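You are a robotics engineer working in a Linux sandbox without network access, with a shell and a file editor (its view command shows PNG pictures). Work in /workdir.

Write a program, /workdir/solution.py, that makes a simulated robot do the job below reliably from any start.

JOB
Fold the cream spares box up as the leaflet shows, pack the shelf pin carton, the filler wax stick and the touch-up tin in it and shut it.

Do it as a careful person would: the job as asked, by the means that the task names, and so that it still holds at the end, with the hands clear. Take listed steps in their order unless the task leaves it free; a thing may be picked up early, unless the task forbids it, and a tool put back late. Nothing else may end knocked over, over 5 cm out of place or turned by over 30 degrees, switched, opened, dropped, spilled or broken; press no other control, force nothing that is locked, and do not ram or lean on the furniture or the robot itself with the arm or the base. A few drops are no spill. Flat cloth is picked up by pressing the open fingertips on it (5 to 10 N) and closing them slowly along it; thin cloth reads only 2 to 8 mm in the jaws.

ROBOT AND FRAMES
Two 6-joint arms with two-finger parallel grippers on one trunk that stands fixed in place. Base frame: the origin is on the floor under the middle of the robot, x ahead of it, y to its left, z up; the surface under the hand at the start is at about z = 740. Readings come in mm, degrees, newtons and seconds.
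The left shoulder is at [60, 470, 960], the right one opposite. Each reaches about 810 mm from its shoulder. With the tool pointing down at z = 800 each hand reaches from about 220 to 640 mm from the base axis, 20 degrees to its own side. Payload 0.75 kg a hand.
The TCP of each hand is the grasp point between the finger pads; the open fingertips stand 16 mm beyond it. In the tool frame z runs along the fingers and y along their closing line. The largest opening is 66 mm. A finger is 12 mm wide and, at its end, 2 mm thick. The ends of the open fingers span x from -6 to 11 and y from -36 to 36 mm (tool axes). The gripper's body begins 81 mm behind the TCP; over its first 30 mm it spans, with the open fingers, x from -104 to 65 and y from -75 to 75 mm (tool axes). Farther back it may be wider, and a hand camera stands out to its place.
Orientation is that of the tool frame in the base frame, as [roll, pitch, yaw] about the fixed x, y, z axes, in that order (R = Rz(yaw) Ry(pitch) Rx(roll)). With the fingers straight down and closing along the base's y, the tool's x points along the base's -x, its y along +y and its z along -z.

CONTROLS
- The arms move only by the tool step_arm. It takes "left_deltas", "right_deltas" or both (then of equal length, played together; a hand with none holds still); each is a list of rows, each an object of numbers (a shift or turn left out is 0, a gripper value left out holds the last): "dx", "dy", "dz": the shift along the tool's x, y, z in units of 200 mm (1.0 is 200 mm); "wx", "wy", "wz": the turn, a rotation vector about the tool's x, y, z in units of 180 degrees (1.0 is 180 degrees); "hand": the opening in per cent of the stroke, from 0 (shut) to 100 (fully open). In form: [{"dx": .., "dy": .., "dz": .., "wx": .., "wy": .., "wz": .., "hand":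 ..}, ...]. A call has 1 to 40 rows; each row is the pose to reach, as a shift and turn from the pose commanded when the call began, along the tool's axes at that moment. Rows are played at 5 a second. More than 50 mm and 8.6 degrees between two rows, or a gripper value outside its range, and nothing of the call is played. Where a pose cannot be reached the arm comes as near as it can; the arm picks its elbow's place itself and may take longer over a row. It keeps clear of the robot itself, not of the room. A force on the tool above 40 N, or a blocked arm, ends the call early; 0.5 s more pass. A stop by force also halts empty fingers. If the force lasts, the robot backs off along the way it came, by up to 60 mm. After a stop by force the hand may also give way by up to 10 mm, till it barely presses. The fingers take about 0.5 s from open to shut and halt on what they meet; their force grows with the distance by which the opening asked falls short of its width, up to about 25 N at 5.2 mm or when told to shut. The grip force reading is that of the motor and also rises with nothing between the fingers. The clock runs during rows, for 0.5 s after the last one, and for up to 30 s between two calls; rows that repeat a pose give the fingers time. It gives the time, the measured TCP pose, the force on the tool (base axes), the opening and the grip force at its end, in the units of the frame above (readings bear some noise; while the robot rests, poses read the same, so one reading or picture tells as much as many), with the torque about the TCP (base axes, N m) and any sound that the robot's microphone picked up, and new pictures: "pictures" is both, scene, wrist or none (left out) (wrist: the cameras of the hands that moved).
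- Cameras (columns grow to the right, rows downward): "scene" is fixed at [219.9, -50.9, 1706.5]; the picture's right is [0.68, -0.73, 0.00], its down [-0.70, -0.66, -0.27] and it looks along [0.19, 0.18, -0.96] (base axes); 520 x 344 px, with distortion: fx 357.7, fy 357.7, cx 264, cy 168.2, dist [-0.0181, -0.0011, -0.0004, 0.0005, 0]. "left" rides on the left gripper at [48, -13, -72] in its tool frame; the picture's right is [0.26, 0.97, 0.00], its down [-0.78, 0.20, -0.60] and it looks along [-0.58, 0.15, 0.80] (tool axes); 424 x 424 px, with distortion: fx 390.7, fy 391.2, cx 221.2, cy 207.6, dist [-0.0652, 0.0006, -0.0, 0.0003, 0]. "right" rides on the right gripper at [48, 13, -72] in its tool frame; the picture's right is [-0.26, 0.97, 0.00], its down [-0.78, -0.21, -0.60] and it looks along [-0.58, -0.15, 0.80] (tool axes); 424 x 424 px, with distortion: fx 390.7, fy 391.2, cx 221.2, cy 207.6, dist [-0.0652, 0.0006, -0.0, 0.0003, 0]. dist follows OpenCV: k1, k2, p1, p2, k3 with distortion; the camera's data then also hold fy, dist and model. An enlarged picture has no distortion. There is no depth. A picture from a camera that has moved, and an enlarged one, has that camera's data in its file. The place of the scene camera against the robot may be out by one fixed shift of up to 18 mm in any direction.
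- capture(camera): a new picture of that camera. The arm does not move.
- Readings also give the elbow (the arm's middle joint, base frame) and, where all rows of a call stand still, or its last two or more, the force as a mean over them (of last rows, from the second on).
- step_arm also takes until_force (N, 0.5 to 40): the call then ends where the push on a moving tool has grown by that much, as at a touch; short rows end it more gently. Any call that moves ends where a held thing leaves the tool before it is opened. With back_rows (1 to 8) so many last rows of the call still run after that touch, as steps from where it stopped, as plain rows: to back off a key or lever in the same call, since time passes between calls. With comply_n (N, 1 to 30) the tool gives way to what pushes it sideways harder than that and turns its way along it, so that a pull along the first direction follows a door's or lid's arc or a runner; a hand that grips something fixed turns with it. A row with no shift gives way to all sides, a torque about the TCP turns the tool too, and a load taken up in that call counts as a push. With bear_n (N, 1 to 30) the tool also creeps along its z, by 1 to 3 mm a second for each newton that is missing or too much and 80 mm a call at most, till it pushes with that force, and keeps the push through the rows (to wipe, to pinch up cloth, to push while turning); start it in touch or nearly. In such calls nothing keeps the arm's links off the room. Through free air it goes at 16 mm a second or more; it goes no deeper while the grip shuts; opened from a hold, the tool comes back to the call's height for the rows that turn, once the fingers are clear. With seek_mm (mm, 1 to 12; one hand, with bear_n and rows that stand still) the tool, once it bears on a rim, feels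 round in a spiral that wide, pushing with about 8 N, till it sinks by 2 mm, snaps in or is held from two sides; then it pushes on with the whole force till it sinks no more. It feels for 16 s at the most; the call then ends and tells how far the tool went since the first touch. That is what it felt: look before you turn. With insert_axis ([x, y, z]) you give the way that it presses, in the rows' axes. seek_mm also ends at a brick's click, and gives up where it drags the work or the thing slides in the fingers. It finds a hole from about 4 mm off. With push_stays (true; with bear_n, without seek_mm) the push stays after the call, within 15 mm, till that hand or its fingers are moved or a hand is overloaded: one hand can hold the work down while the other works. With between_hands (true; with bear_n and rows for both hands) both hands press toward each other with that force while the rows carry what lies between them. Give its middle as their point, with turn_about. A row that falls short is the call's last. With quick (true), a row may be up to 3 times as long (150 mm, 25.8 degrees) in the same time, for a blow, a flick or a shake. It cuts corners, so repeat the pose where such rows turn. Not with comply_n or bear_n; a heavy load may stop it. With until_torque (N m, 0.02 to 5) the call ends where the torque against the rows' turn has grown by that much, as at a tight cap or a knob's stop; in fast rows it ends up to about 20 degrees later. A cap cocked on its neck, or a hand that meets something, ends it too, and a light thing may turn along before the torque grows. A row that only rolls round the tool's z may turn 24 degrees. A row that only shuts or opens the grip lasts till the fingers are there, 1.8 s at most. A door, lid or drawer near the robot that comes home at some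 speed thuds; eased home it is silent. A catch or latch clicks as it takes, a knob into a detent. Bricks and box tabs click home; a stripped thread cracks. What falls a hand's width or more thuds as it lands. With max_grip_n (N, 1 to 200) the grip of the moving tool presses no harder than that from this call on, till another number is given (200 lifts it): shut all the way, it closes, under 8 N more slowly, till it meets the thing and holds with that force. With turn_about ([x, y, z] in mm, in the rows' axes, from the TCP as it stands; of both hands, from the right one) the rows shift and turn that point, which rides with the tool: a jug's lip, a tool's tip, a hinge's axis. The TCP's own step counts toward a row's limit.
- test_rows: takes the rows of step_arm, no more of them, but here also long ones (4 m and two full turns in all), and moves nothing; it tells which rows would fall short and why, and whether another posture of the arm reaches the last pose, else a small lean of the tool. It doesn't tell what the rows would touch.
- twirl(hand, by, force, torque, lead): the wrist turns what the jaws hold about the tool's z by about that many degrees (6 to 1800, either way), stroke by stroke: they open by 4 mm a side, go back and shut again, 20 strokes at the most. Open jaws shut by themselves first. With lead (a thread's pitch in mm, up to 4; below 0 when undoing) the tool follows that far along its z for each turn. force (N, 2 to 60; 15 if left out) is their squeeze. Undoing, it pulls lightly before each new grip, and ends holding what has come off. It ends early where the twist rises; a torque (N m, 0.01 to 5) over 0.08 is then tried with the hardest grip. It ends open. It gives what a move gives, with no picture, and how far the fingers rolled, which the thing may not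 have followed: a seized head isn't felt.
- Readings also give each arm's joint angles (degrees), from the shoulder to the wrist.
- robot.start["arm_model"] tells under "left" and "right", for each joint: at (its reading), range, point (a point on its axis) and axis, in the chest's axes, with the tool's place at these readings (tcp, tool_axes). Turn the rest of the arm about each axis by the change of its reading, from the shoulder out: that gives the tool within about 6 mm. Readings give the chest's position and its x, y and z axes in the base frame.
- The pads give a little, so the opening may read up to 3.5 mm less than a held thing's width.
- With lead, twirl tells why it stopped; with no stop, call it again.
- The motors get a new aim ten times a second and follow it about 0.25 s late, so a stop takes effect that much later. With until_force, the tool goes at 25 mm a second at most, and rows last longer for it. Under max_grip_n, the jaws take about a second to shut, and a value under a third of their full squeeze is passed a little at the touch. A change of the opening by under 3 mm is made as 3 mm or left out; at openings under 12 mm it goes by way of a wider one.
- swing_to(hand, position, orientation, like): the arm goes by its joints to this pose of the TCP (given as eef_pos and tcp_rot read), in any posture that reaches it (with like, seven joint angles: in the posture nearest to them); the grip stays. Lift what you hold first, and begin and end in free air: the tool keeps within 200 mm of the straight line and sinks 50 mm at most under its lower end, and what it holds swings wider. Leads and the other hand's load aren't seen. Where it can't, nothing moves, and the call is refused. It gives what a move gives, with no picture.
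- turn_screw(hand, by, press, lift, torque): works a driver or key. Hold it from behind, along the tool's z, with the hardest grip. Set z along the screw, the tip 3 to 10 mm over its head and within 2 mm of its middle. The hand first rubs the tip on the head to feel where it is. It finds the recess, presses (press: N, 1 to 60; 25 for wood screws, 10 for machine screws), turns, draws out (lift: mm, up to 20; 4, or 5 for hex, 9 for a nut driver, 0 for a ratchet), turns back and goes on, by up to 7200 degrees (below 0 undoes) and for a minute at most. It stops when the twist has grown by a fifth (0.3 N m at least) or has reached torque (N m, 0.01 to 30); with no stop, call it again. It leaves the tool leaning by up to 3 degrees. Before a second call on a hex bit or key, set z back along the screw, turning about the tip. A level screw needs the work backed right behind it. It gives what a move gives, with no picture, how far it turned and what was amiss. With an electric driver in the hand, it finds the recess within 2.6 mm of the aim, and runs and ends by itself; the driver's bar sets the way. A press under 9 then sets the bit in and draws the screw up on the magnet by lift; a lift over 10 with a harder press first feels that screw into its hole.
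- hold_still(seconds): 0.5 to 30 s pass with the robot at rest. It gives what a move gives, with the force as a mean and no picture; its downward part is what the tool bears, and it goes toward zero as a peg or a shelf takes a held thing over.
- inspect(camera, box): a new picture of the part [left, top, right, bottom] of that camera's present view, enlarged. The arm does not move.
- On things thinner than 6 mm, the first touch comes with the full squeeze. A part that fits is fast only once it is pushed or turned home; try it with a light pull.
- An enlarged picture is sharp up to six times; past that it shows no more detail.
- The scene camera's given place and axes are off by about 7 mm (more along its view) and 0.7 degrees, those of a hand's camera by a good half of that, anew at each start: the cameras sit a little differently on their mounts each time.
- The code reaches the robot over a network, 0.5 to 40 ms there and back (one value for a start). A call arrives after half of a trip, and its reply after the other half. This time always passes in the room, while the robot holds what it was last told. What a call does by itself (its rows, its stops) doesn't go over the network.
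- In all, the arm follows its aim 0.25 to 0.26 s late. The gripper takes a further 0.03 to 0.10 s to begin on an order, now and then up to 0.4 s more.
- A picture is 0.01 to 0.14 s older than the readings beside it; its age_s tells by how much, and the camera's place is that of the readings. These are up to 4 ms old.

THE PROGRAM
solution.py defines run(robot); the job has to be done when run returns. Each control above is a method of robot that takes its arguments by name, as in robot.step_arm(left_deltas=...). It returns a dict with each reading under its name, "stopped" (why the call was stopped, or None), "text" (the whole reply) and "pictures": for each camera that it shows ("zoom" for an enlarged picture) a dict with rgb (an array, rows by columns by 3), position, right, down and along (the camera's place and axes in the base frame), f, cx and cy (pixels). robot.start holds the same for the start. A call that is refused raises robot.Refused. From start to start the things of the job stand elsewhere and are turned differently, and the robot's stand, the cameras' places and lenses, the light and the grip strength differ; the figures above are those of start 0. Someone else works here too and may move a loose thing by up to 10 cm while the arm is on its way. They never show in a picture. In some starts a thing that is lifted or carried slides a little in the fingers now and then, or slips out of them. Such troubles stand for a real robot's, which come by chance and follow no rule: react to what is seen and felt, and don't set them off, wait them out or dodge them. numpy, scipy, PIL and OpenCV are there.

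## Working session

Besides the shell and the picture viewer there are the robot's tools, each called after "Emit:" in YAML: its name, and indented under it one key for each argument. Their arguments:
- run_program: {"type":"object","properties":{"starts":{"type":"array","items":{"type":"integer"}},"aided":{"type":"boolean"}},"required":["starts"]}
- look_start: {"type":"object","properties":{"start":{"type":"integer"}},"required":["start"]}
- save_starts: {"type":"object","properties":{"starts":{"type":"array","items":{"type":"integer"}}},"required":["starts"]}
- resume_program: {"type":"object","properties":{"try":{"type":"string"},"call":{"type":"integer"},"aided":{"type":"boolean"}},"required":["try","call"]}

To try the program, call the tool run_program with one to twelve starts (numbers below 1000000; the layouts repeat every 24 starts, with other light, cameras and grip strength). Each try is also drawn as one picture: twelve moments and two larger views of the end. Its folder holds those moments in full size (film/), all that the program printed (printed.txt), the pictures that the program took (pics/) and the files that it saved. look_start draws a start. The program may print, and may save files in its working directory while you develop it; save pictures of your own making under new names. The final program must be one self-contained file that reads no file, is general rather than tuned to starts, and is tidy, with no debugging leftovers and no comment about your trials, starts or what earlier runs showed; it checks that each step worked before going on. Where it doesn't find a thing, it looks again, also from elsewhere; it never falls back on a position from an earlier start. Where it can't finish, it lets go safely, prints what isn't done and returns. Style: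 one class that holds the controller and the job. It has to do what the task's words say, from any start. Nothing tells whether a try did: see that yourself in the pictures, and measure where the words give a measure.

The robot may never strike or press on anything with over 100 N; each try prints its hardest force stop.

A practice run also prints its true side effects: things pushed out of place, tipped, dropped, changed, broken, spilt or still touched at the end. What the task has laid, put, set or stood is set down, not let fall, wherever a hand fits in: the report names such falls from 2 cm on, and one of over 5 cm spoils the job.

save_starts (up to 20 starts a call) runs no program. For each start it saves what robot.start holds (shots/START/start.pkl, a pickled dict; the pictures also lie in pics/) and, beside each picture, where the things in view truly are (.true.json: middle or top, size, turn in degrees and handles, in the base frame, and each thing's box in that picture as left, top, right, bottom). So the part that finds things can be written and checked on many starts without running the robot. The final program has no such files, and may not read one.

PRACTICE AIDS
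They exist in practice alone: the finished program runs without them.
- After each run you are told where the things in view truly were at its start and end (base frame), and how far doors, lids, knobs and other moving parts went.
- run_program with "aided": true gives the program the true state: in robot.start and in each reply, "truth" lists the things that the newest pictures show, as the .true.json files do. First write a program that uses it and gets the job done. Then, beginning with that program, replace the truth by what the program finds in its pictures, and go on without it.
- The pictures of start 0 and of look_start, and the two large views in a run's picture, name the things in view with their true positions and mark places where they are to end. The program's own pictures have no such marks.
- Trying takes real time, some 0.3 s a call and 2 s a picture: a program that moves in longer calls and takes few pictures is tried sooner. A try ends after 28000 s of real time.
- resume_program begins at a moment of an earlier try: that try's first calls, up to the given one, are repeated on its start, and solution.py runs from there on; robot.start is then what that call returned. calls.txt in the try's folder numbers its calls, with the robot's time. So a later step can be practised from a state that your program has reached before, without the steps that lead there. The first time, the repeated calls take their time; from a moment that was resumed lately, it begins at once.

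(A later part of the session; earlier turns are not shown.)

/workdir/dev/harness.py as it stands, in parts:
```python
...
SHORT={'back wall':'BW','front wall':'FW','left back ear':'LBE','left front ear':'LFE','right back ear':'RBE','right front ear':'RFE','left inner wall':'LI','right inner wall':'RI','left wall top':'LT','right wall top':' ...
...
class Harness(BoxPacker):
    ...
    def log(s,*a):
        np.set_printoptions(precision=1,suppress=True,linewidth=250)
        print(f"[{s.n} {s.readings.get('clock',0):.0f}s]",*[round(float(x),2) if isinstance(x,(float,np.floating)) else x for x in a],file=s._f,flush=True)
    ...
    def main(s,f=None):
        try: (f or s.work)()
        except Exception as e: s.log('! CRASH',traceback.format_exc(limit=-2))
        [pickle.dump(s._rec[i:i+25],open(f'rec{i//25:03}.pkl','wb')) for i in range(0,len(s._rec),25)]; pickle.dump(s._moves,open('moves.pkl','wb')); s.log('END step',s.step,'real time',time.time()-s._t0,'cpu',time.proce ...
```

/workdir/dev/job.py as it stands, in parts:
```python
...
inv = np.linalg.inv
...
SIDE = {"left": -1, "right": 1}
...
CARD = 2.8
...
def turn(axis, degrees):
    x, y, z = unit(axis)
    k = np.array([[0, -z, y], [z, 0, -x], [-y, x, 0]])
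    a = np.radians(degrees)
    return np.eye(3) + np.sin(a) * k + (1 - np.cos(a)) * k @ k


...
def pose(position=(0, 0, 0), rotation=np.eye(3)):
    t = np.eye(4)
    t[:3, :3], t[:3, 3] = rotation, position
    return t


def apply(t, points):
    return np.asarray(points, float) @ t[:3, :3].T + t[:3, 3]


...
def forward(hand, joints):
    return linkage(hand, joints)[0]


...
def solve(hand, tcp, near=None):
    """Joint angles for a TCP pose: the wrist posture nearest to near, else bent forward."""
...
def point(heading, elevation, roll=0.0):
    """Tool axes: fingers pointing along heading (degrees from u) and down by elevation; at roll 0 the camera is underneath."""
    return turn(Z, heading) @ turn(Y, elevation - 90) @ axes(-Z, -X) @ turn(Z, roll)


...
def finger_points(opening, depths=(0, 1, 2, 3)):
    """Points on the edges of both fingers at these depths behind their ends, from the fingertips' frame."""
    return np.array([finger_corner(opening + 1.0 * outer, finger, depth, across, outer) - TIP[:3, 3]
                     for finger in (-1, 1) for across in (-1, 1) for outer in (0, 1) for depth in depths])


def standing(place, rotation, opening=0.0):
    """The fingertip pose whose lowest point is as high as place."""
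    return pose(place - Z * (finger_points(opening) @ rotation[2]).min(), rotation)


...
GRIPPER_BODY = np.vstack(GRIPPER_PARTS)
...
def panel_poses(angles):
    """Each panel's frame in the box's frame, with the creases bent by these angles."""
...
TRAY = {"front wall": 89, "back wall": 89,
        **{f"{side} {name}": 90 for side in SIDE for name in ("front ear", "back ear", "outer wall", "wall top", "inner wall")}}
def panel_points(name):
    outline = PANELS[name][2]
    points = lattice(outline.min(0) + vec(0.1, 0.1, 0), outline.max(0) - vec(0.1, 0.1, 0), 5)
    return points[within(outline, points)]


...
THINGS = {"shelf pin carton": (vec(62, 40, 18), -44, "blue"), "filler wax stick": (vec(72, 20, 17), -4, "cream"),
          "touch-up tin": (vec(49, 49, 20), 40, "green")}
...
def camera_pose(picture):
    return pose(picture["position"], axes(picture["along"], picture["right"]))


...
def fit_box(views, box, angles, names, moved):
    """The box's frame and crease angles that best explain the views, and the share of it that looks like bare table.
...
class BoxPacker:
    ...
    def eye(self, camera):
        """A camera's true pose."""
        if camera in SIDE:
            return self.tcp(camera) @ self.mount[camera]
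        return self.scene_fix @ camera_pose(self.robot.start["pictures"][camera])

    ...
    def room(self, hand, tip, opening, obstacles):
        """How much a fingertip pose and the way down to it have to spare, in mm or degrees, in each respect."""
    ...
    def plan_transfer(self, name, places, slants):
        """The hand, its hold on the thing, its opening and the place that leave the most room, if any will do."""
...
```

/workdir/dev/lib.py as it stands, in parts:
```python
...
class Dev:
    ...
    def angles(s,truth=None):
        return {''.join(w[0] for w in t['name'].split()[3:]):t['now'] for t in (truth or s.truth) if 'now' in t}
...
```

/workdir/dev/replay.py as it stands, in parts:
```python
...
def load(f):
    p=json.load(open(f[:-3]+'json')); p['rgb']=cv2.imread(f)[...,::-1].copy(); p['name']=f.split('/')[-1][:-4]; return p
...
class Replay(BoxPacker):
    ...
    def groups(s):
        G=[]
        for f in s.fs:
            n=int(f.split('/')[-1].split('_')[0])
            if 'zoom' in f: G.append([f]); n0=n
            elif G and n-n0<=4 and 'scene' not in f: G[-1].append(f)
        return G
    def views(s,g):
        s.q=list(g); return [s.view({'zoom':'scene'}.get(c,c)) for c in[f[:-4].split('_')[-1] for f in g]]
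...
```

```bash
cd /workdir/dev; cat > t_plan2.py <<'E'
from replay import *
s=Replay('/workdir/runs/102_start36023')
s.far=620
np.set_printoptions(suppress=True,linewidth=200,precision=0)
G={int(g[0].split('/')[-1].split('_')[0]):g for g in s.groups()}
s.tip=lambda h:np.eye(4)
s.box=pose((353,1,740),turn(Z,-90))
s.angles.update({c:a for c,a in TRAY.items() if not c.startswith('right')}); s.angles.update({'right front ear':90,'right back ear':90})
n="shelf pin carton"
s.things={"shelf pin carton":pose((412,421,740),turn(Z,82)),"filler wax stick":pose((343,335,740),turn(Z,14)),"touch-up tin":pose((332,-343,740))}
for k,names in ((601,['left outer wall']),(671,['right outer wall']),(676,[]),(681,[]),(708,[]),(734,[]),(761,[])):
    if k==671: s.angles.update({c:a for c,a in TRAY.items() if not c.startswith('left')})
    s.box,s.angles,m=fit_box(s.views(G[k]),s.box,s.angles,names,False)
    print(k,s.box[:3,3],round(m,3),{a:round(b) for a,b in s.angles.items() if a in('lid','left outer wall','right outer wall','back wall','front wall')}, s.plan_transfer(n,[pose((THINGS[n][1], 4, CARD), turn(Z, 90))],[(18,0)]) is not None)
E
python t_plan2.py; python mont.py 102_start36023 4 0.7 601_zoom 603_left 605_right 681_zoom 683_left 685_right 691_left 694_left 718_left 721_left 713_zoom 714_zoom; cat mont.py
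```

```text
601 [358.   1. 740.] 0.001 {'front wall': 87, 'back wall': 88, 'lid': -3, 'left outer wall': 90, 'right outer wall': 0} True
671 [356.   2. 740.] 0.001 {'front wall': 89, 'back wall': 89, 'lid': 1, 'left outer wall': 90, 'right outer wall': 89} True
676 [355.   2. 740.] 0.003 {'front wall': 89, 'back wall': 89, 'lid': 0, 'left outer wall': 90, 'right outer wall': 89} True
681 [355.   2. 740.] 0.003 {'front wall': 89, 'back wall': 89, 'lid': 0, 'left outer wall': 90, 'right outer wall': 89} True
708 [355.   2. 740.] 0.002 {'front wall': 89, 'back wall': 89, 'lid': 0, 'left outer wall': 90, 'right outer wall': 89} True
734 [355.   2. 740.] 0.002 {'front wall': 89, 'back wall': 89, 'lid': 0, 'left outer wall': 90, 'right outer wall': 89} True
761 [355.   2. 740.] 0.002 {'front wall': 89, 'back wall': 89, 'lid': 0, 'left outer wall': 90, 'right outer wall': 89} True
import sys,glob
from PIL import Image,ImageDraw
# mont.py run cols scale [ids...]  -> tmp/a.png
run=sorted(glob.glob(f'/workdir/runs/{sys.argv[1]}*'))[-1]; cols=int(sys.argv[2]); sc=float(sys.argv[3])
fs=sorted(f for f in glob.glob(run+'/pics/*.png') if '/000_' not in f)
if len(sys.argv)>4:
    sel=[]
    for a in sys.argv[4:]:
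        if ':' in a: sel+=fs[slice(*[int(x) if x else None for x in a.split(':')])]
        else: sel+=[f for f in fs if f.split('/')[-1].startswith(a.zfill(3)+'_')]
    fs=sel
ims=[Image.open(f).convert('RGB') for f in fs]
w=int(max(i.width for i in ims)*sc); h=int(max(i.height for i in ims)*sc)
W=Image.new('RGB',(w*cols,h*((len(ims)+cols-1)//cols)))
for k,(f,i) in enumerate(zip(fs,ims)):
    if i.width==i.height: i=i.rotate(180)
    i=i.point(lambda v:int(255*(v/255)**0.75))
    i=i.resize((int(i.width*sc),int(i.height*sc)),Image.LANCZOS); ImageDraw.Draw(i).text((3,3),f.split('/')[-1][:-4],fill=(0,255,0))
    W.paste(i,((k%cols)*w,(k//cols)*h))
W.save('/workdir/tmp/a.png'); print(run,len(ims),W.size)Traceback (most recent call last):
  File "/workdir/dev/mont.py", line 13, in <module>
    w=int(max(i.width for i in ims)*sc); h=int(max(i.height for i in ims)*sc)
          ~~~^^^^^^^^^^^^^^^^^^^^^^
ValueError: max() iterable argument is empty
```

```bash
cd /workdir/dev; python mont.py 102_start36023 5 0.55 686 687 691 694 713 714 718 721 739 740 744 747 766 767 771; sed -n 660,715p ../runs/102_start36023/calls.txt | tr '\n' ';'
```

```text
/workdir/runs/102_start36023 15 (1430, 699)
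660 987.3 s inspect;661 990.6 s swing_to;662 991.3 s step_arm;663 992.4 s hold_still;664 992.4 s capture;665 993.6 s step_arm;666 994.7 s hold_still;667 994.7 s capture;668 995.7 s step_arm;669 996.9 s step_arm;670 999.8 s step_arm;671 1001.1 s step_arm;672 1002.1 s step_arm;673 1003.6 s step_arm;674 1004.7 s step_arm;675 1006.5 s step_arm;676 1007.4 s step_arm;677 1009.0 s step_arm;678 1011.3 s swing_to;679 1012.2 s step_arm;680 1012.3 s inspect;681 1013.3 s hold_still;682 1013.4 s capture;683 1014.4 s hold_still;684 1014.4 s capture;685 1015.2 s inspect;686 1015.4 s inspect;687 1018.7 s swing_to;688 1019.4 s step_arm;689 1020.5 s hold_still;690 1020.5 s capture;691 1021.7 s step_arm;692 1022.8 s hold_still;693 1022.8 s capture;694 1023.8 s step_arm;695 1025.0 s step_arm;696 1027.9 s step_arm;697 1029.2 s step_arm;698 1030.2 s step_arm;699 1031.7 s step_arm;700 1032.8 s step_arm;701 1034.6 s step_arm;702 1035.5 s step_arm;703 1037.1 s step_arm;704 1039.4 s swing_to;705 1040.3 s step_arm;706 1040.4 s inspect;707 1041.4 s hold_still;708 1041.4 s capture;709 1042.5 s hold_still;710 1042.5 s capture;711 1043.4 s inspect;712 1043.5 s inspect;713 1047.0 s swing_to;714 1047.8 s step_arm;715 1048.8 s hold_still;
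```

View /workdir/tmp/a.png

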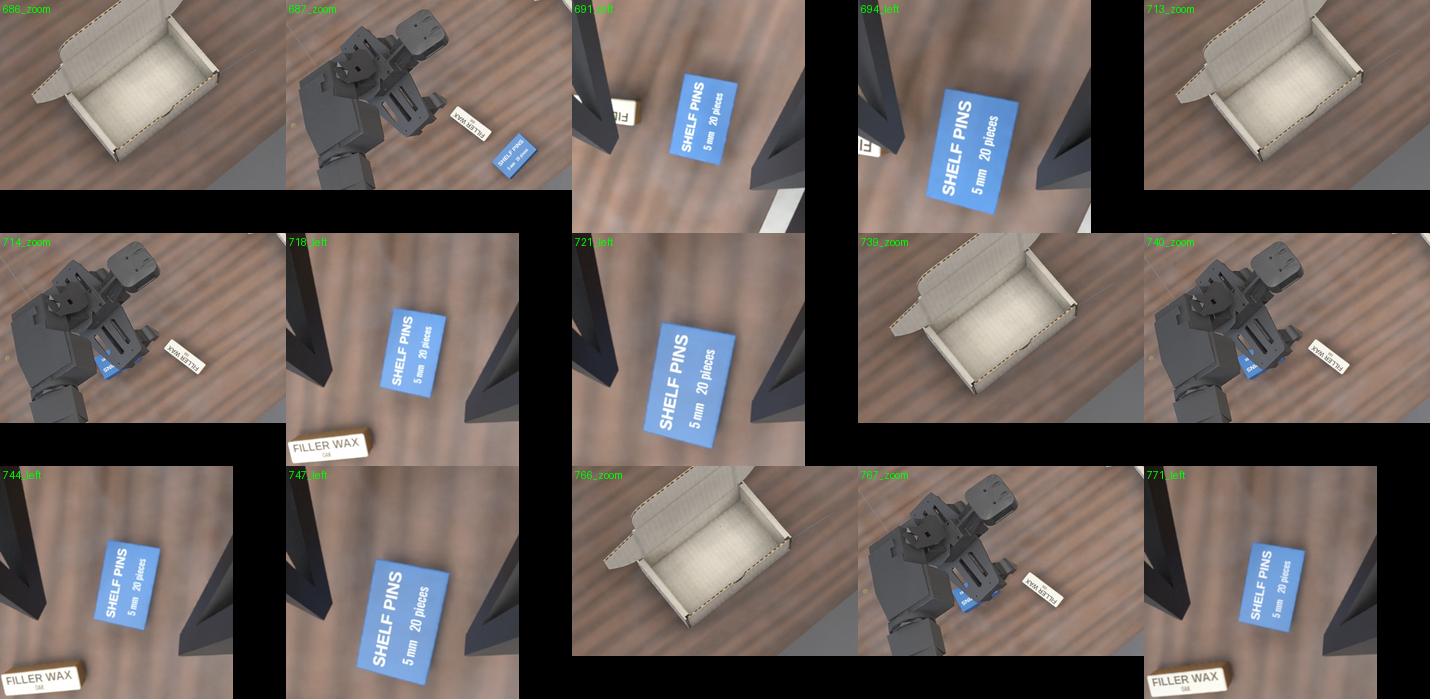

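```bash
cd /workdir/dev; cat > t_plan3.py <<'E'
from replay import *
s=Replay('/workdir/runs/102_start36023')
s.far=620
np.set_printoptions(suppress=True,linewidth=200,precision=1)
s.box=pose((355,2,740),turn(Z,-90))
for n in THINGS:
  place=pose((THINGS[n][1], 4, CARD), turn(Z, 90)); w=THINGS[n][0][1]
  for tilt in (18,21,24,27,30):
    out=[]
    for lid in (-4,0,1,2,3,5,8,12):
        s.angles={**dict.fromkeys(s.angles,0.),**TRAY,'lid':lid}
        hold=standing(4*Z,point(0,90-tilt,180),w+24); tip=place@hold
        body, fingers = apply(tip, GRIPPER_BODY), apply(tip, finger_points(w+4, range(0, 60, 3)))
        g={}
        for p,f in panel_poses(s.angles).items():
            if p=='base': continue
            t=cKDTree(apply(f,panel_points(p)))
            for nm,pts,m in(('b',body,10),('f',fingers,2.5)): g[nm+':'+p]=t.query(np.vstack([pts,pts+50*Z]))[0].min()-m
        k=min(g,key=g.get); out.append(f'{lid}: {g[k]:.1f} {k[:12]}')
    print(n[:6],tilt,' | '.join(out), s.room('left',tip,w+4,t)[:-1].min().round(),s.room('right',tip,w+4,t)[:-1].min().round())
E
python t_plan3.py
```

```text
shelf  18 -4: 3.5 f:left inner | 0: 3.5 f:left inner | 1: 3.5 f:left inner | 2: 3.5 f:left inner | 3: 3.5 f:left inner | 5: 3.3 b:lid | 8: -2.1 b:lid | 12: -9.3 b:lid 22.0 7.0
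shelf  21 -4: 3.9 f:left inner | 0: 3.9 f:left inner | 1: 3.9 f:left inner | 2: 3.9 f:left inner | 3: 3.9 f:left inner | 5: 3.9 f:left inner | 8: 3.4 b:tuck flap | 12: -4.0 b:tuck flap 23.0 7.0
shelf  24 -4: 3.4 f:left inner | 0: 3.4 f:left inner | 1: 3.4 f:left inner | 2: 3.4 f:left inner | 3: 3.4 f:left inner | 5: 3.4 f:left inner | 8: 3.4 f:left inner | 12: 1.1 b:tuck flap 21.0 8.0
shelf  27 -4: 3.1 b:front wall | 0: 3.1 b:front wall | 1: 3.1 b:front wall | 2: 3.1 b:front wall | 3: 3.1 b:front wall | 5: 3.1 b:front wall | 8: 3.1 b:front wall | 12: 3.1 b:front wall 17.0 8.0
shelf  30 -4: 0.3 b:front wall | 0: 0.3 b:front wall | 1: 0.3 b:front wall | 2: 0.3 b:front wall | 3: 0.3 b:front wall | 5: 0.3 b:front wall | 8: 0.3 b:front wall | 12: 0.3 b:front wall 13.0 8.0
filler 18 -4: 11.7 b:left wall  | 0: 11.6 b:lid | 1: 10.6 b:lid | 2: 8.8 b:lid | 3: 7.0 b:lid | 5: 3.3 b:lid | 8: -2.1 b:tuck flap | 12: -9.4 b:tuck flap 16.0 14.0
filler 21 -4: 9.6 b:left wall  | 0: 9.6 b:left wall  | 1: 9.6 b:left wall  | 2: 9.6 b:left wall  | 3: 9.6 b:left wall  | 5: 8.9 b:tuck flap | 8: 3.4 b:tuck flap | 12: -4.0 b:tuck flap 17.0 15.0
filler 24 -4: 6.6 b:front wall | 0: 6.6 b:front wall | 1: 6.6 b:front wall | 2: 6.6 b:front wall | 3: 6.6 b:front wall | 5: 6.6 b:front wall | 8: 6.6 b:front wall | 12: 1.1 b:tuck flap 17.0 15.0
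filler 27 -4: 3.1 b:front wall | 0: 3.1 b:front wall | 1: 3.1 b:front wall | 2: 3.1 b:front wall | 3: 3.1 b:front wall | 5: 3.1 b:front wall | 8: 3.1 b:front wall | 12: 3.1 b:front wall 17.0 15.0
filler 30 -4: 0.3 b:front wall | 0: 0.3 b:front wall | 1: 0.3 b:front wall | 2: 0.3 b:front wall | 3: 0.3 b:front wall | 5: 0.3 b:front wall | 8: 0.3 b:front wall | 12: 0.3 b:front wall 13.0 13.0
touch- 18 -4: 3.0 f:right inne | 0: 3.0 f:right inne | 1: 3.0 f:right inne | 2: 3.0 f:right inne | 3: 3.0 f:right inne | 5: 3.0 f:right inne | 8: -2.1 b:tuck flap | 12: -9.4 b:tuck flap 8.0 21.0
touch- 21 -4: 3.4 f:right inne | 0: 3.4 f:right inne | 1: 3.4 f:right inne | 2: 3.4 f:right inne | 3: 3.4 f:right inne | 5: 3.4 f:right inne | 8: 3.4 b:tuck flap | 12: -4.0 b:tuck flap 9.0 21.0
touch- 24 -4: 2.9 f:right inne | 0: 2.9 f:right inne | 1: 2.9 f:right inne | 2: 2.9 f:right inne | 3: 2.9 f:right inne | 5: 2.9 f:right inne | 8: 2.9 f:right inne | 12: 1.1 b:tuck flap 9.0 21.0
touch- 27 -4: 3.1 b:front wall | 0: 3.1 b:front wall | 1: 3.1 b:front wall | 2: 3.1 b:front wall | 3: 3.1 b:front wall | 5: 3.1 b:front wall | 8: 3.1 b:front wall | 12: 3.1 b:front wall 10.0 17.0
touch- 30 -4: 0.3 b:front wall | 0: 0.3 b:front wall | 1: 0.3 b:front wall | 2: 0.3 b:front wall | 3: 0.3 b:front wall | 5: 0.3 b:front wall | 8: 0.3 b:front wall | 12: 0.3 b:front wall 10.0 13.0
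```

```bash
cd /workdir/dev; cat > t_plan4.py <<'E'
from replay import *
s=Replay('/workdir/runs/102_start36023')
s.far=620
np.set_printoptions(suppress=True,linewidth=200,precision=1)
G={int(g[0].split('/')[-1].split('_')[0]):g for g in s.groups()}
tc={}
def views(g):
    for h in SIDE: tc[h]=None
    for f in g[1:]:
        h=f[:-4].split('_')[-1]; p=load(f)
        tc[h]=s.tilt[h]@forward(h,solve(h,camera_pose(p)@inv(s.nominal[h]))+s.offset[h])
    return s.views(g)
s.tcp=lambda h: tc[h] if tc[h] is not None else np.eye(4)
s.box=pose((350,0,s.box[2,3]),turn(Z,-90))
s.angles.update({'front wall':84,'back wall':45,**{f'{h} {e} ear':90 for h in SIDE for e in('front','back')}})
n="shelf pin carton"
s.things={"shelf pin carton":pose((412,421,740),turn(Z,82)),"filler wax stick":pose((343,335,740),turn(Z,14)),"touch-up tin":pose((332,-343,740))}
for k,names in ((522,[]),(527,['left outer wall']),(540,[]),(551,['left inner wall']),(571,['left outer wall','left inner wall']),(601,['left outer wall']),(606,['right outer wall']),(619,[]),(630,['right inner wall']),(643,['right outer wall','right inner wall']),(671,['right outer wall']),(676,[]),(681,[]),(708,[]),(734,[]),(761,[])):
    if k==601: s.angles.update({c:a for c,a in TRAY.items() if not c.startswith('right')})
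    if k==671: s.angles.update({c:a for c,a in TRAY.items() if not c.startswith('left')})
    s.box,s.angles,m=fit_box(views(G[k]),s.box,s.angles,names,False)
    print(k,s.box[:3,3],round(m,3),{a:round(b) for a,b in s.angles.items() if a in('lid','left outer wall','right outer wall','back wall','front wall')}, k>670 and s.plan_transfer(n,[pose((THINGS[n][1], 4, CARD), turn(Z, 90))],[(18,0)]) is not None)
E
python t_plan4.py
```

```text
522 [357.    2.5 740.2] 0.001 {'front wall': 87, 'back wall': 44, 'lid': 0, 'left outer wall': 0, 'right outer wall': 0} False
527 [357.    2.5 740.2] 0.001 {'front wall': 87, 'back wall': 44, 'lid': 0, 'left outer wall': -1, 'right outer wall': 0} False
540 [358.5   2.5 740.2] 0.001 {'front wall': 84, 'back wall': 45, 'lid': 0, 'left outer wall': -1, 'right outer wall': 0} False
551 [359.5   1.4 740.2] 0.001 {'front wall': 84, 'back wall': 45, 'lid': 0, 'left outer wall': -1, 'right outer wall': 0} False
571 [358.5   1.  740.2] 0.436 {'front wall': 84, 'back wall': 48, 'lid': 0, 'left outer wall': 49, 'right outer wall': 0} False
601 [358.    1.5 740.2] 0.001 {'front wall': 87, 'back wall': 88, 'lid': -2, 'left outer wall': 89, 'right outer wall': 0} False
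606 [358.    2.  740.2] 0.001 {'front wall': 88, 'back wall': 88, 'lid': -2, 'left outer wall': 89, 'right outer wall': 0} False
619 [356.    2.  740.2] 0.001 {'front wall': 88, 'back wall': 86, 'lid': 0, 'left outer wall': 89, 'right outer wall': 0} False
630 [356.    2.  740.2] 0.002 {'front wall': 88, 'back wall': 86, 'lid': 0, 'left outer wall': 89, 'right outer wall': 0} False
643 [356.    2.  740.2] 0.004 {'front wall': 87, 'back wall': 87, 'lid': -1, 'left outer wall': 89, 'right outer wall': 50} False
671 [355.    2.  740.2] 0.001 {'front wall': 89, 'back wall': 89, 'lid': 1, 'left outer wall': 89, 'right outer wall': 90} True
676 [355.5   2.  740.2] 0.001 {'front wall': 89, 'back wall': 89, 'lid': 1, 'left outer wall': 89, 'right outer wall': 90} True
681 [355.5   2.  740.2] 0.001 {'front wall': 89, 'back wall': 89, 'lid': 1, 'left outer wall': 89, 'right outer wall': 90} True
708 [355.    1.5 740.2] 0.001 {'front wall': 89, 'back wall': 89, 'lid': 1, 'left outer wall': 89, 'right outer wall': 90} True
734 [355.    1.5 740.2] 0.001 {'front wall': 89, 'back wall': 89, 'lid': 1, 'left outer wall': 89, 'right outer wall': 90} True
761 [355.    1.5 740.2] 0.001 {'front wall': 89, 'back wall': 89, 'lid': 1, 'left outer wall': 89, 'right outer wall': 90} True
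```

```bash
cd /workdir/dev; cat stub.py; cat harness.py; cat build.sh final.sh l.sh
```

```text
import sys; sys.path.insert(0,'/workdir/dev')
from harness import *
def run(robot):
    Harness(robot).main()
"""Dev only: logging, records, checkpoints, truth-based sight."""
import pickle, time, os, glob, traceback, sys
from lib import true_box
from job import *
SHORT={'back wall':'BW','front wall':'FW','left back ear':'LBE','left front ear':'LFE','right back ear':'RBE','right front ear':'RFE','left inner wall':'LI','right inner wall':'RI','left wall top':'LT','right wall top':'RT','left outer wall':'LO','right outer wall':'RO','lid':'LID','tuck flap':'TUCK','left lid wing':'LW','right lid wing':'RW'}
def where(n=3): return '/'.join([f.name for f in traceback.extract_stack() if f.filename.endswith('job.py') and f.name not in('work','attempt','move','shift','play','call','look','__enter__','__exit__','<listcomp>')][-n:])
class Harness(BoxPacker):
    stop_after=None; tries=9
    def __init__(s,robot):
        s._f=open('log.txt','w'); s._t0=time.time(); s._rec=[]; s._moves=[]; s.n=0; s._truth=None; s.known={}; s.items={}; s.step=0; s.raw_box=None
        st=int(os.getcwd().split('_start')[-1].split('_')[0]); st=st if os.path.exists(f'/workdir/shots/{st}/start.pkl') else st%24
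        if len(robot.start.get('pictures') or {})<3: robot.start['pictures']=pickle.load(open(f"/workdir/shots/{st}/start.pkl",'rb'))['pictures']
        super().__init__(robot); s.note(robot.start); s.resumed=None
        if robot.start.get('clock',0)>0:
            key=s._key(robot.start); fs=sorted(glob.glob(f'/workdir/runs/*/ck_*_{key}.pkl'))
            if not fs:
                st=os.getcwd().split('_start')[-1].split('_')[0]
                fs=sorted(glob.glob(f'/workdir/runs/*_start{st}/ck_*.pkl'),key=lambda f:(-round(abs(float(f.split('_')[-2])-robot.start['clock']),0),f))
            if fs: s.__dict__.update(pickle.load(open(fs[-1],'rb'))); s.resumed=fs[-1]; s.log('resumed',fs[-1],key)
    def _key(s,r): return f"{r['clock']:.1f}_{round(r['left_eef_pos'][0])}"
    def log(s,*a):
        np.set_printoptions(precision=1,suppress=True,linewidth=250)
        print(f"[{s.n} {s.readings.get('clock',0):.0f}s]",*[round(float(x),2) if isinstance(x,(float,np.floating)) else x for x in a],file=s._f,flush=True)
    def note(s,r):
        t=r.get('truth')
        if not t: return
        s._truth=t; s.known.update({x['name'][17:]:x['now'] for x in t if 'now' in x}); s.items.update({x['name']:x for x in t if x['name'] in THINGS})
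        b=[x for x in t if x['name']=='cream spares box']
        if b: s.raw_box=true_box(t,all(abs(a)<2 for a in s.known.values())); s.btilt=b[0]['tilt']
    def true_box(s): return s.gauge@s.raw_box
    def true_thing(s,n): x=s.items[n]; return s.gauge@pose((*x['centre'][:2],x['foot_top_z'][0]),turn(Z,x['yaw']))
    def call(s,control,**k):
        try: r=super().call(control,**k)
        except s.robot.Refused as e: s.n+=1; s.log('! REFUSED',control,where(),e); raise
        s.n+=1; s.note(r)
        if r.get('stopped'): s.log('! STOPPED',where(),r['stopped'])
        ex=[l for l in r['text'].split('\n') if not l.startswith(('left_','right_','chest','clock','taken','stops so far')) and 'times; it has' not in l and 'joints allow' not in l and (r.get('stopped') or '##') not in l]
        if ex: s.log('! text:',where(),ex)
        for c,p in (r.get('pictures') or {}).items():
            s._rec.append(dict(n=s.n,cam=k.get('camera',c),pic=p,known=dict(s.known),items=dict(s.items),raw_box=s.raw_box,gauge=getattr(s,'gauge',None),angles=dict(s.angles),things=dict(s.things),read={a:b for a,b in s.readings.items() if a not in('pictures','text','truth','arm_model')},box=s.box.copy(),offset=dict(s.offset),tilt=dict(s.tilt),tint=dict(s.tint),mount=dict(s.mount),scene_fix=s.scene_fix.copy(),tag=getattr(s,'tag',None),where=where(),step=s.step))
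        return r
    def play(s,paths,**k):
        a0=dict(s.known); b0=s.raw_box; start={h:(s.goal[h],0,s.grip[h]) for h in SIDE}
        try: return super().play(paths,**k)
        finally:
            s._moves.append(dict(n=s.n,where=where(),box=s.box.copy(),paths={h:[start[h]]+list(paths.get(h,[])) for h in SIDE},a0=a0,a1=dict(s.known)))
            o=[]
            for h in paths:
                T=s.tip(h); o+=[h[0],T[:3,3],'e',T[:3,3]-s.at(h)[:3,3],'F',(s.box[:3,:3].T@s.readings[h+'_force']).round().astype(int),'w',s.opening(h)]
            o+=[f'{SHORT[k]}={v:.0f}' for k,v in s.known.items() if abs(v-a0.get(k,0))>1.2]
            if b0 is not None:
                D=inv(b0)@s.raw_box
                if norm(D[:2,3])>1.5 or abs(D[1,0])>.012 or s.btilt>1: o+=['BOXMOVE',D[:2,3],rotvec(D[:3,:3])[2],'tilt',s.btilt]
            s.log(' .',where(),*o)
    def attempt(s,name,action,done):
        count=[0]
        def act():
            count[0]+=1
            if count[0]>s.tries: raise KeyError('dev: too many tries')
            s.log('DO',name,count[0])
            try: action()
            except Exception as e: s.log('! FAIL',repr(e)[:200],[f'{x.name}:{x.lineno}' for x in traceback.extract_tb(e.__traceback__)][1:]); raise
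        a0=dict(s.known); super().attempt(name,act,done); s.step+=1
        if count[0]:
            s.checkpoint(); s.log('DONE',s.step,name,'x',count[0],*[f'{SHORT[k]}={v:.0f}' for k,v in s.known.items() if abs(v-a0.get(k,0))>1.5],'box',s.box[:2,3],rotvec(s.box[:3,:3])[2])
    def checkpoint(s):
        r=s.call('hold_still',seconds=0.5)
        pickle.dump({k:v for k,v in s.__dict__.items() if not k.startswith('_') and k not in('robot','readings')},open(f'ck_{s.n}_s{s.step}_{s._key(r)}.pkl','wb'))
    def survey(s):
        super().survey()
        if s.raw_box is not None: s.gauge=s.box@inv(s.raw_box); s.log('gauge',apply(s.gauge,s.raw_box[:3,3])-s.raw_box[:3,3],rotvec(s.gauge[:3,:3]))
    def locate(s,*names): s.tag=('locate',s.n,names); super().locate(*names); s.tag=None
    def spot_thing(s,name,*a):
        s.tag=('spot',s.n,name); r=super().spot_thing(name,*a); s.tag=None; return r
    def is_packed(s,name):
        r=super().is_packed(name); s.tag=('packed',s.n,name)
        for h in SIDE: s.look(h,apply(s.box,RIMS['base']))
        s.tag=None; return r
    def fitted(s,views,box,a,names,misfit):
        if s.raw_box is None: D=inv(s.box)@box; return s.log('  V',where(2),f'mis={misfit:.3f}','moved',D[:2,3],rotvec(D[:3,:3])[2],*[f"{SHORT[n]}={a[n]:.0f}" for n in a if n in names or abs(a[n]-s.angles[n])>2])
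        D=inv(s.true_box())@box; e=np.r_[D[:2,3],rotvec(D[:3,:3])[2]]; K={**a,**s.known}
        bad=[n for n in a if abs(a[n]-K[n])>(7 if n in names or n in('lid','front wall','back wall') else 22)]
        s.log('? V' if bad or abs(e[:2]).max()>2.5 or abs(e[2])>1 or misfit>.025 else '  V',where(2),f'mis={misfit:.3f}',e,*[f"{SHORT[n]}={a[n]:.0f}/{K[n]:.0f}" for n in a if n in names or n in bad])
    def matched(s,name,camera,place,score):
        if name not in s.items: return s.log('  T',name,camera,score,place[:2,3])
        D=inv(s.true_thing(name))@place; e=np.r_[D[:2,3],0 if is_round(name) else (rotvec(D[:3,:3])[2]+90)%180-90]; hit=score>(.1 if camera=='box' else .25)
        s.log('? T' if hit and abs(e).max()>6 or not hit and (camera!='box' or abs(e).max()<50) else '  T',name,camera,score,e)
    def steps(s): return super().steps()[s.step:s.stop_after]
    def main(s,f=None):
        try: (f or s.work)()
        except Exception as e: s.log('! CRASH',traceback.format_exc(limit=-2))
        [pickle.dump(s._rec[i:i+25],open(f'rec{i//25:03}.pkl','wb')) for i in range(0,len(s._rec),25)]; pickle.dump(s._moves,open('moves.pkl','wb')); s.log('END step',s.step,'real time',time.time()-s._t0,'cpu',time.process_time())
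#!/bin/bash
cd /workdir/dev && cat parts/[1-8]_*.py > job.py && python3 -c "import job"
#!/bin/bash
cd /workdir/dev && ./build.sh && python3 - <<'PY'
import re
s=open('job.py').read()
s=re.sub(r'\n\n    def log\(self, \*a\):  # DEV\n.*# DEV\n.*# DEV\n','\n',s)
s=''.join(l for l in s.splitlines(True) if '# DEV' not in l)
open('../solution.py','w').write(s)
PY
cd /workdir && python3 -c "import solution" && wc -l solution.py
#!/bin/bash
N=$(ls /workdir/runs | tail -1 | cut -c1-3); for D in $(ls -dv /workdir/runs/${3:-$N}_*); do echo == $D; grep -E "${2:-.}" $D/log.txt | cut -c1-${1:-220}; done
```

```bash
cd /workdir; cat > solution.py <<'E'
import sys; sys.path.insert(0,'/workdir/dev')
from harness import *
class H(Harness):
    stop_after=18
    def plan_transfer(s,name,places,slants):
        r=super().plan_transfer(name,places,slants)
        s.log('PLAN',name,len(places),r is not None,s.far,{SHORT[k]:round(v,1) for k,v in s.angles.items()},{k:v[:3,3] for k,v in s.things.items()})
        pickle.dump({k:v for k,v in s.__dict__.items() if not k.startswith('_') and k not in('robot','readings')},open(f'plan_{s.n}.pkl','wb'))
        return r
def run(robot):
    H(robot).main()
E
```

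```text
(no output)
```

Emit:
run_program:
  starts: [36023]
  aided: true

```text
start 36023: the program ran to its end; ended at 1178 s after 820 calls; force stops 0; side effects: none; picture: runs/103_start36023/film.png
truly, at the start (base frame, mm): cream spares box middle [315.0, 25.0, 741.0], turned -122.0 degrees; shelf pin carton middle [257.0, 312.0, 749.0], turned -82.0 degrees; cream spares box inside top [319.0, 23.0, 743.0], turned -122.0 degrees; filler wax stick middle [343.0, 335.0, 748.0], turned 14.0 degrees; touch-up tin middle [301.0, -244.0, 750.0], turned 160.0 degrees; cream spares box left front ear middle [306.0, 165.0, 741.0], turned to -0.0 degrees (shut 90.0, open 0.0); cream spares box left inner wall middle [418.0, 186.0, 741.0], turned to 0.0 degrees (shut 90.0, open 0.0); cream spares box left wall top middle [400.0, 158.0, 741.0], turned to 0.0 degrees (shut 90.0, open 0.0); cream spares box right outer wall middle [249.0, -80.0, 741.0], turned to -0.0 degrees (shut 90.0, open 0.0); cream spares box left outer wall middle [382.0, 129.0, 741.0], turned to -0.0 degrees (shut 90.0, open 0.0); cream spares box right back ear middle [324.0, -116.0, 741.0], turned to 0.0 degrees (shut 90.0, open 0.0); cream spares box right wall top middle [230.0, -108.0, 741.0], turned to 0.0 degrees (shut 90.0, open 0.0); cream spares box right front ear middle [184.0, -26.0, 741.0], turned to -0.0 degrees (shut 90.0, open 0.0); cream spares box back wall middle [387.0, -21.0, 741.0], turned to -0.0 degrees (shut 90.0, open 0.0); cream spares box front wall middle [244.0, 70.0, 741.0], turned to 0.0 degrees (shut 90.0, open 0.0); cream spares box right inner wall middle [213.0, -136.0, 741.0], turned to 0.0 degrees (shut 90.0, open 0.0)
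truly, at the end (base frame, mm): cream spares box middle [356.0, -2.0, 741.0], turned -92.0 degrees; shelf pin carton middle [412.0, 421.0, 749.0], turned 82.0 degrees; cream spares box inside top [360.0, -2.0, 743.0], turned -92.0 degrees; filler wax stick middle [343.0, 335.0, 748.0], turned 14.0 degrees; touch-up tin middle [332.0, -342.0, 750.0], turned 156.0 degrees; cream spares box right lid wing middle [408.0, -108.0, 855.0], turned to 0.0 degrees (shut 90.0, open 0.0); cream spares box left lid wing middle [414.0, 101.0, 855.0], turned to 0.0 degrees (shut 90.0, open 0.0); cream spares box right wall top middle [353.0, -92.0, 803.0], turned to 87.7 degrees (shut 90.0, open 0.0); cream spares box left wall top middle [358.0, 88.0, 803.0], turned to 87.4 degrees (shut 90.0, open 0.0); cream spares box right outer wall middle [353.0, -95.0, 772.0], turned to 89.5 degrees (shut 90.0, open 0.0); cream spares box left outer wall middle [359.0, 92.0, 772.0], turned to 89.5 degrees (shut 90.0, open 0.0); cream spares box right back ear middle [383.0, -93.0, 771.0], turned to 89.6 degrees (shut 90.0, open 0.0); cream spares box right inner wall middle [353.0, -88.0, 773.0], turned to 91.7 degrees (shut 90.0, open 0.0); cream spares box left back ear middle [389.0, 87.0, 771.0], turned to 89.5 degrees (shut 90.0, open 0.0); cream spares box left inner wall middle [358.0, 85.0, 773.0], turned to 91.9 degrees (shut 90.0, open 0.0); cream spares box right front ear middle [322.0, -91.0, 771.0], turned to 89.5 degrees (shut 90.0, open 0.0)
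truly, parts that move: cream spares box left front ear turns from 90 (shut) to 0 (open) degrees: -0 at the start, -27.9 to 172 on the way, 89.5 at the end; cream spares box left inner wall turns from 90 (shut) to 0 (open) degrees: 0 at the start, 0 to 109.8 on the way, 91.9 at the end; cream spares box left wall top turns from 90 (shut) to 0 (open) degrees: 0 at the start, 0 to 97.3 on the way, 87.4 at the end; cream spares box right outer wall turns from 90 (shut) to 0 (open) degrees: -0 at the start, -0.1 to 90.4 on the way, 89.5 at the end; cream spares box left outer wall turns from 90 (shut) to 0 (open) degrees: -0 at the start, -0.1 to 91 on the way, 89.5 at the end; cream spares box right back ear turns from 90 (shut) to 0 (open) degrees: 0 at the start, -0.1 to 172 on the way, 89.6 at the end; cream spares box right wall top turns from 90 (shut) to 0 (open) degrees: 0 at the start, 0 to 98.4 on the way, 87.7 at the end; cream spares box right front ear turns from 90 (shut) to 0 (open) degrees: -0 at the start, -27.9 to 165.9 on the way, 89.5 at the end
Stopped: could not pack the shelf pin carton. Not done: pack the shelf pin carton; pack the filler wax stick.
```

```bash
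cd /workdir; cp dev/final_101.py solution.py; dev/l.sh 400 'PLAN|^\[[0-9]+ [0-9]+s\] [?!]' 103 | head -30; ls runs/103*/ | grep -E 'plan|ck' | tr '\n' ' '
```

```text
== /workdir/runs/103_start36023
[85 96s] ? T touch-up tin scene 0.08 [ 118.  -688.6    0. ]
[103 107s] PLAN touch-up tin 40 True 620.61 {'FW': 0.0, 'BW': 0.0, 'LID': 0.0, 'TUCK': 0.0, 'LFE': 0.0, 'LBE': 0.0, 'LW': 0.0, 'LO': 0.0, 'LT': 0.0, 'LI': 0.0, 'RFE': 0.0, 'RBE': 0.0, 'RW': 0.0, 'RO': 0.0, 'RT': 0.0, 'RI': 0.0} {'shelf pin carton': array([258. , 313.5, 741. ]), 'filler wax stick': array([342.5, 335. , 741. ]), 'touch-up tin': array([ 300.5, -244.5,  741. ])}
[545 828s] ! text: fold_side/pinch_side ['heard: click, click']
[615 955s] ! text: fold_side/pinch_side ['heard: click, click']
[648 996s] PLAN shelf pin carton 1 False 620.61 {'FW': 89, 'BW': 89, 'LID': np.float64(0.0), 'TUCK': 0.0, 'LFE': 90, 'LBE': 90, 'LW': 0.0, 'LO': np.float64(96.2), 'LT': 90, 'LI': 90, 'RFE': 90, 'RBE': 90, 'RW': 0.0, 'RO': np.float64(88.8), 'RT': 90, 'RI': 90} {'shelf pin carton': array([258. , 313.5, 741. ]), 'filler wax stick': array([342.5, 335. , 741. ]), 'touch-up tin': array([ 332., -341.,  7
[649 996s] PLAN shelf pin carton 22 True 620.61 {'FW': 89, 'BW': 89, 'LID': np.float64(0.0), 'TUCK': 0.0, 'LFE': 90, 'LBE': 90, 'LW': 0.0, 'LO': np.float64(96.2), 'LT': 90, 'LI': 90, 'RFE': 90, 'RBE': 90, 'RW': 0.0, 'RO': np.float64(88.8), 'RT': 90, 'RI': 90} {'shelf pin carton': array([258. , 313.5, 741. ]), 'filler wax stick': array([342.5, 335. , 741. ]), 'touch-up tin': array([ 332., -341.,  7
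[676 1028s] PLAN shelf pin carton 1 False 620.61 {'FW': 89, 'BW': 89, 'LID': np.float64(0.0), 'TUCK': 0.0, 'LFE': 90, 'LBE': 90, 'LW': 0.0, 'LO': np.float64(96.2), 'LT': 90, 'LI': 90, 'RFE': 90, 'RBE': 90, 'RW': 0.0, 'RO': np.float64(88.8), 'RT': 90, 'RI': 90} {'shelf pin carton': array([410., 420., 740.]), 'filler wax stick': array([342.5, 335. , 741. ]), 'touch-up tin': array([ 332., -341.,  741
[677 1028s] PLAN shelf pin carton 22 True 620.61 {'FW': 89, 'BW': 89, 'LID': np.float64(0.0), 'TUCK': 0.0, 'LFE': 90, 'LBE': 90, 'LW': 0.0, 'LO': np.float64(96.2), 'LT': 90, 'LI': 90, 'RFE': 90, 'RBE': 90, 'RW': 0.0, 'RO': np.float64(88.8), 'RT': 90, 'RI': 90} {'shelf pin carton': array([410., 420., 740.]), 'filler wax stick': array([342.5, 335. , 741. ]), 'touch-up tin': array([ 332., -341.,  741
[704 1057s] PLAN shelf pin carton 1 False 620.61 {'FW': 89, 'BW': 89, 'LID': np.float64(0.0), 'TUCK': 0.0, 'LFE': 90, 'LBE': 90, 'LW': 0.0, 'LO': np.float64(96.2), 'LT': 90, 'LI': 90, 'RFE': 90, 'RBE': 90, 'RW': 0.0, 'RO': np.float64(88.8), 'RT': 90, 'RI': 90} {'shelf pin carton': array([410., 420., 740.]), 'filler wax stick': array([342.5, 335. , 741. ]), 'touch-up tin': array([ 332., -341.,  741
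[705 1057s] PLAN shelf pin carton 22 True 620.61 {'FW': 89, 'BW': 89, 'LID': np.float64(0.0), 'TUCK': 0.0, 'LFE': 90, 'LBE': 90, 'LW': 0.0, 'LO': np.float64(96.2), 'LT': 90, 'LI': 90, 'RFE': 90, 'RBE': 90, 'RW': 0.0, 'RO': np.float64(88.8), 'RT': 90, 'RI': 90} {'shelf pin carton': array([410., 420., 740.]), 'filler wax stick': array([342.5, 335. , 741. ]), 'touch-up tin': array([ 332., -341.,  741
[732 1086s] PLAN shelf pin carton 1 False 620.61 {'FW': 89, 'BW': 89, 'LID': np.float64(0.0), 'TUCK': 0.0, 'LFE': 90, 'LBE': 90, 'LW': 0.0, 'LO': np.float64(96.2), 'LT': 90, 'LI': 90, 'RFE': 90, 'RBE': 90, 'RW': 0.0, 'RO': np.float64(88.8), 'RT': 90, 'RI': 90} {'shelf pin carton': array([410., 420., 740.]), 'filler wax stick': array([342.5, 335. , 741. ]), 'touch-up tin': array([ 332., -341.,  741
[733 1086s] PLAN shelf pin carton 22 True 620.61 {'FW': 89, 'BW': 89, 'LID': np.float64(0.0), 'TUCK': 0.0, 'LFE': 90, 'LBE': 90, 'LW': 0.0, 'LO': np.float64(96.2), 'LT': 90, 'LI': 90, 'RFE': 90, 'RBE': 90, 'RW': 0.0, 'RO': np.float64(88.8), 'RT': 90, 'RI': 90} {'shelf pin carton': array([410., 420., 740.]), 'filler wax stick': array([342.5, 335. , 741. ]), 'touch-up tin': array([ 332., -341.,  741
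[760 1114s] PLAN shelf pin carton 1 False 620.61 {'FW': 89, 'BW': 89, 'LID': np.float64(0.0), 'TUCK': 0.0, 'LFE': 90, 'LBE': 90, 'LW': 0.0, 'LO': np.float64(96.2), 'LT': 90, 'LI': 90, 'RFE': 90, 'RBE': 90, 'RW': 0.0, 'RO': np.float64(88.8), 'RT': 90, 'RI': 90} {'shelf pin carton': array([410., 420., 740.]), 'filler wax stick': array([342.5, 335. , 741. ]), 'touch-up tin': array([ 332., -341.,  741
[761 1114s] PLAN shelf pin carton 22 True 620.61 {'FW': 89, 'BW': 89, 'LID': np.float64(0.0), 'TUCK': 0.0, 'LFE': 90, 'LBE': 90, 'LW': 0.0, 'LO': np.float64(96.2), 'LT': 90, 'LI': 90, 'RFE': 90, 'RBE': 90, 'RW': 0.0, 'RO': np.float64(88.8), 'RT': 90, 'RI': 90} {'shelf pin carton': array([410., 420., 740.]), 'filler wax stick': array([342.5, 335. , 741. ]), 'touch-up tin': array([ 332., -341.,  741
[788 1144s] PLAN shelf pin carton 1 False 620.61 {'FW': 89, 'BW': 89, 'LID': np.float64(0.0), 'TUCK': 0.0, 'LFE': 90, 'LBE': 90, 'LW': 0.0, 'LO': np.float64(96.2), 'LT': 90, 'LI': 90, 'RFE': 90, 'RBE': 90, 'RW': 0.0, 'RO': np.float64(88.8), 'RT': 90, 'RI': 90} {'shelf pin carton': array([410., 420., 740.]), 'filler wax stick': array([342.5, 335. , 741. ]), 'touch-up tin': array([ 332., -341.,  741
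[789 1144s] PLAN shelf pin carton 22 True 620.61 {'FW': 89, 'BW': 89, 'LID': np.float64(0.0), 'TUCK': 0.0, 'LFE': 90, 'LBE': 90, 'LW': 0.0, 'LO': np.float64(96.2), 'LT': 90, 'LI': 90, 'RFE': 90, 'RBE': 90, 'RW': 0.0, 'RO': np.float64(88.8), 'RT': 90, 'RI': 90} {'shelf pin carton': array([410., 420., 740.]), 'filler wax stick': array([342.5, 335. , 741. ]), 'touch-up tin': array([ 332., -341.,  741
ck_128_s4_145.1_369.pkl ck_179_s5_213.8_369.pkl ck_222_s6_287.4_370.pkl ck_265_s7_360.7_368.pkl ck_313_s8_445.8_369.pkl ck_334_s9_469.4_369.pkl ck_397_s10_577.1_369.pkl ck_433_s11_638.0_369.pkl ck_469_s12_699.5_370.pkl ck_490_s13_723.1_370.pkl ck_567_s14_866.0_370.pkl ck_635_s15_990.4_369.pkl ck_63_s1_69.8_370.pkl plan_103.pkl plan_648.pkl plan_649.pkl plan_676.pkl plan_677.pkl plan_704.pkl plan_705.pkl plan_732.pkl plan_733.pkl plan_760.pkl plan_761.pkl plan_788.pkl plan_789.pkl 
```

```bash
cd /workdir; dev/l.sh 200 ' V ' 103 | sed -n 36,56p; cat runs/*/log.txt | grep is_locked | grep -oE '[LR]O=[0-9]+/(8[89]|90)' | cut -c4- | cut -d/ -f1 | sort -n | uniq -c | tr '\n' ';'; grep -n "def test\|def sheet\|def recs\|def groups\|def view_of" -A6 dev/data.py | head -50
```

```text
[489 720s]   V is_square/locate mis=0.000 [-0.5 -1.4 -0.2]
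[495 725s]   V is_locked/locate mis=0.000 [-0.5 -1.4 -0.2] LO=-0/0
[505 742s]   V raise_flap/locate mis=0.001 [ 0.1  0.2 -0.2]
[516 762s]   V raise_flap/locate mis=0.001 [ 0.1  1.2 -0. ] LI=24/19
[535 802s]   V roll_side/locate mis=0.001 [-0.   0.4  0.1] LO=51/51 LI=22/19
[566 860s]   V is_locked/locate mis=0.002 [ 0.2 -0.2  0.1] LO=96/90
[572 868s]   V is_locked/locate mis=0.002 [ 0.2 -0.2  0.3] RO=-1/0
[582 885s]   V raise_flap/locate mis=0.002 [ 0.5  0.4 -0.2]
[593 906s]   V raise_flap/locate mis=0.001 [ 0.1  0.3 -0. ] RI=20/17
[605 931s]   V roll_side/locate mis=0.004 [-0.5  0.4  0. ] RO=49/50 RI=22/17
[634 986s]   V is_locked/locate mis=0.003 [ 0.4 -1.2  0.1] RO=89/90
[640 993s]   V is_square/locate mis=0.003 [-0.1 -1.2  0.1]
[645 996s]   V is_packed/locate mis=0.003 [-0.1 -1.2  0.1]
[673 1028s]   V is_packed/locate mis=0.005 [ 0.4 -0.7  0.1]
[701 1057s]   V is_packed/locate mis=0.003 [-0.1 -1.2  0.1]
[729 1086s]   V is_packed/locate mis=0.002 [-0.1 -1.2  0.1]
[757 1114s]   V is_packed/locate mis=0.002 [-0.1 -1.2  0.1]
[785 1144s]   V is_packed/locate mis=0.002 [-0.1 -1.2  0.1]
[813 1173s]   V is_packed/locate mis=0.002 [-0.1 -1.2  0.1]
      1 38;      8 88;     32 89;     40 90;      1 96;5:def recs(run,start): return sum([pickle.load(open(f,'rb')) for f in sorted(glob.glob(f'/workdir/runs/{run}_start{start}/rec*.pkl'))],[])
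6:def groups(run,start,kind='locate'):
7-    G={}
8-    for r in recs(run,start):
9-        if r['tag'] and r['tag'][0]==kind: G.setdefault(r['tag'],[]).append(r)
10-    return list(G.values())
11-def cam_of(r):
12-    if r['cam']=='scene': return r['scene_fix']@camera_pose(r['pic'])
--
23:def sheet(ims,cols,h=300,name='a'):
24-    ims=[cv2.resize(i,None,fx=h/max(i.shape[:2]),fy=h/max(i.shape[:2]),interpolation=cv2.INTER_AREA) for i in ims]
25-    W=np.zeros((h*((len(ims)+cols-1)//cols),h*cols,3),np.uint8)
26-    for k,i in enumerate(ims): W[k//cols*h:k//cols*h+i.shape[0],k%cols*h:k%cols*h+i.shape[1]]=i if i.ndim==3 else i[...,None]
27-    cv2.imwrite(f'/workdir/tmp/{name}.png',W[...,::-1])
28-def label(im,t):
29-    im=im.copy(); cv2.putText(im,t,(5,int(28*max(im.shape)/500)),0,.8*max(im.shape)/500,(0,255,255),2); return im
30:def view_of(q,tint=None):
31-    c=cam_of(q); h=q['cam']; tint=tint or q['tint']
32-    return balanced(q['pic'],c,tint[h],[s for k in SIDE for t in [cam_of({**q,'cam':k})@inv(q['mount'][k])] if (t@TIP)[2,3]>940 for s in arm_solids(k,t)] if h=='scene' else np.split(apply(c@inv(q['mount'][h])@TIP,finger_points(q['read'][h+'_gripper_width'],(0,65))),2))
```

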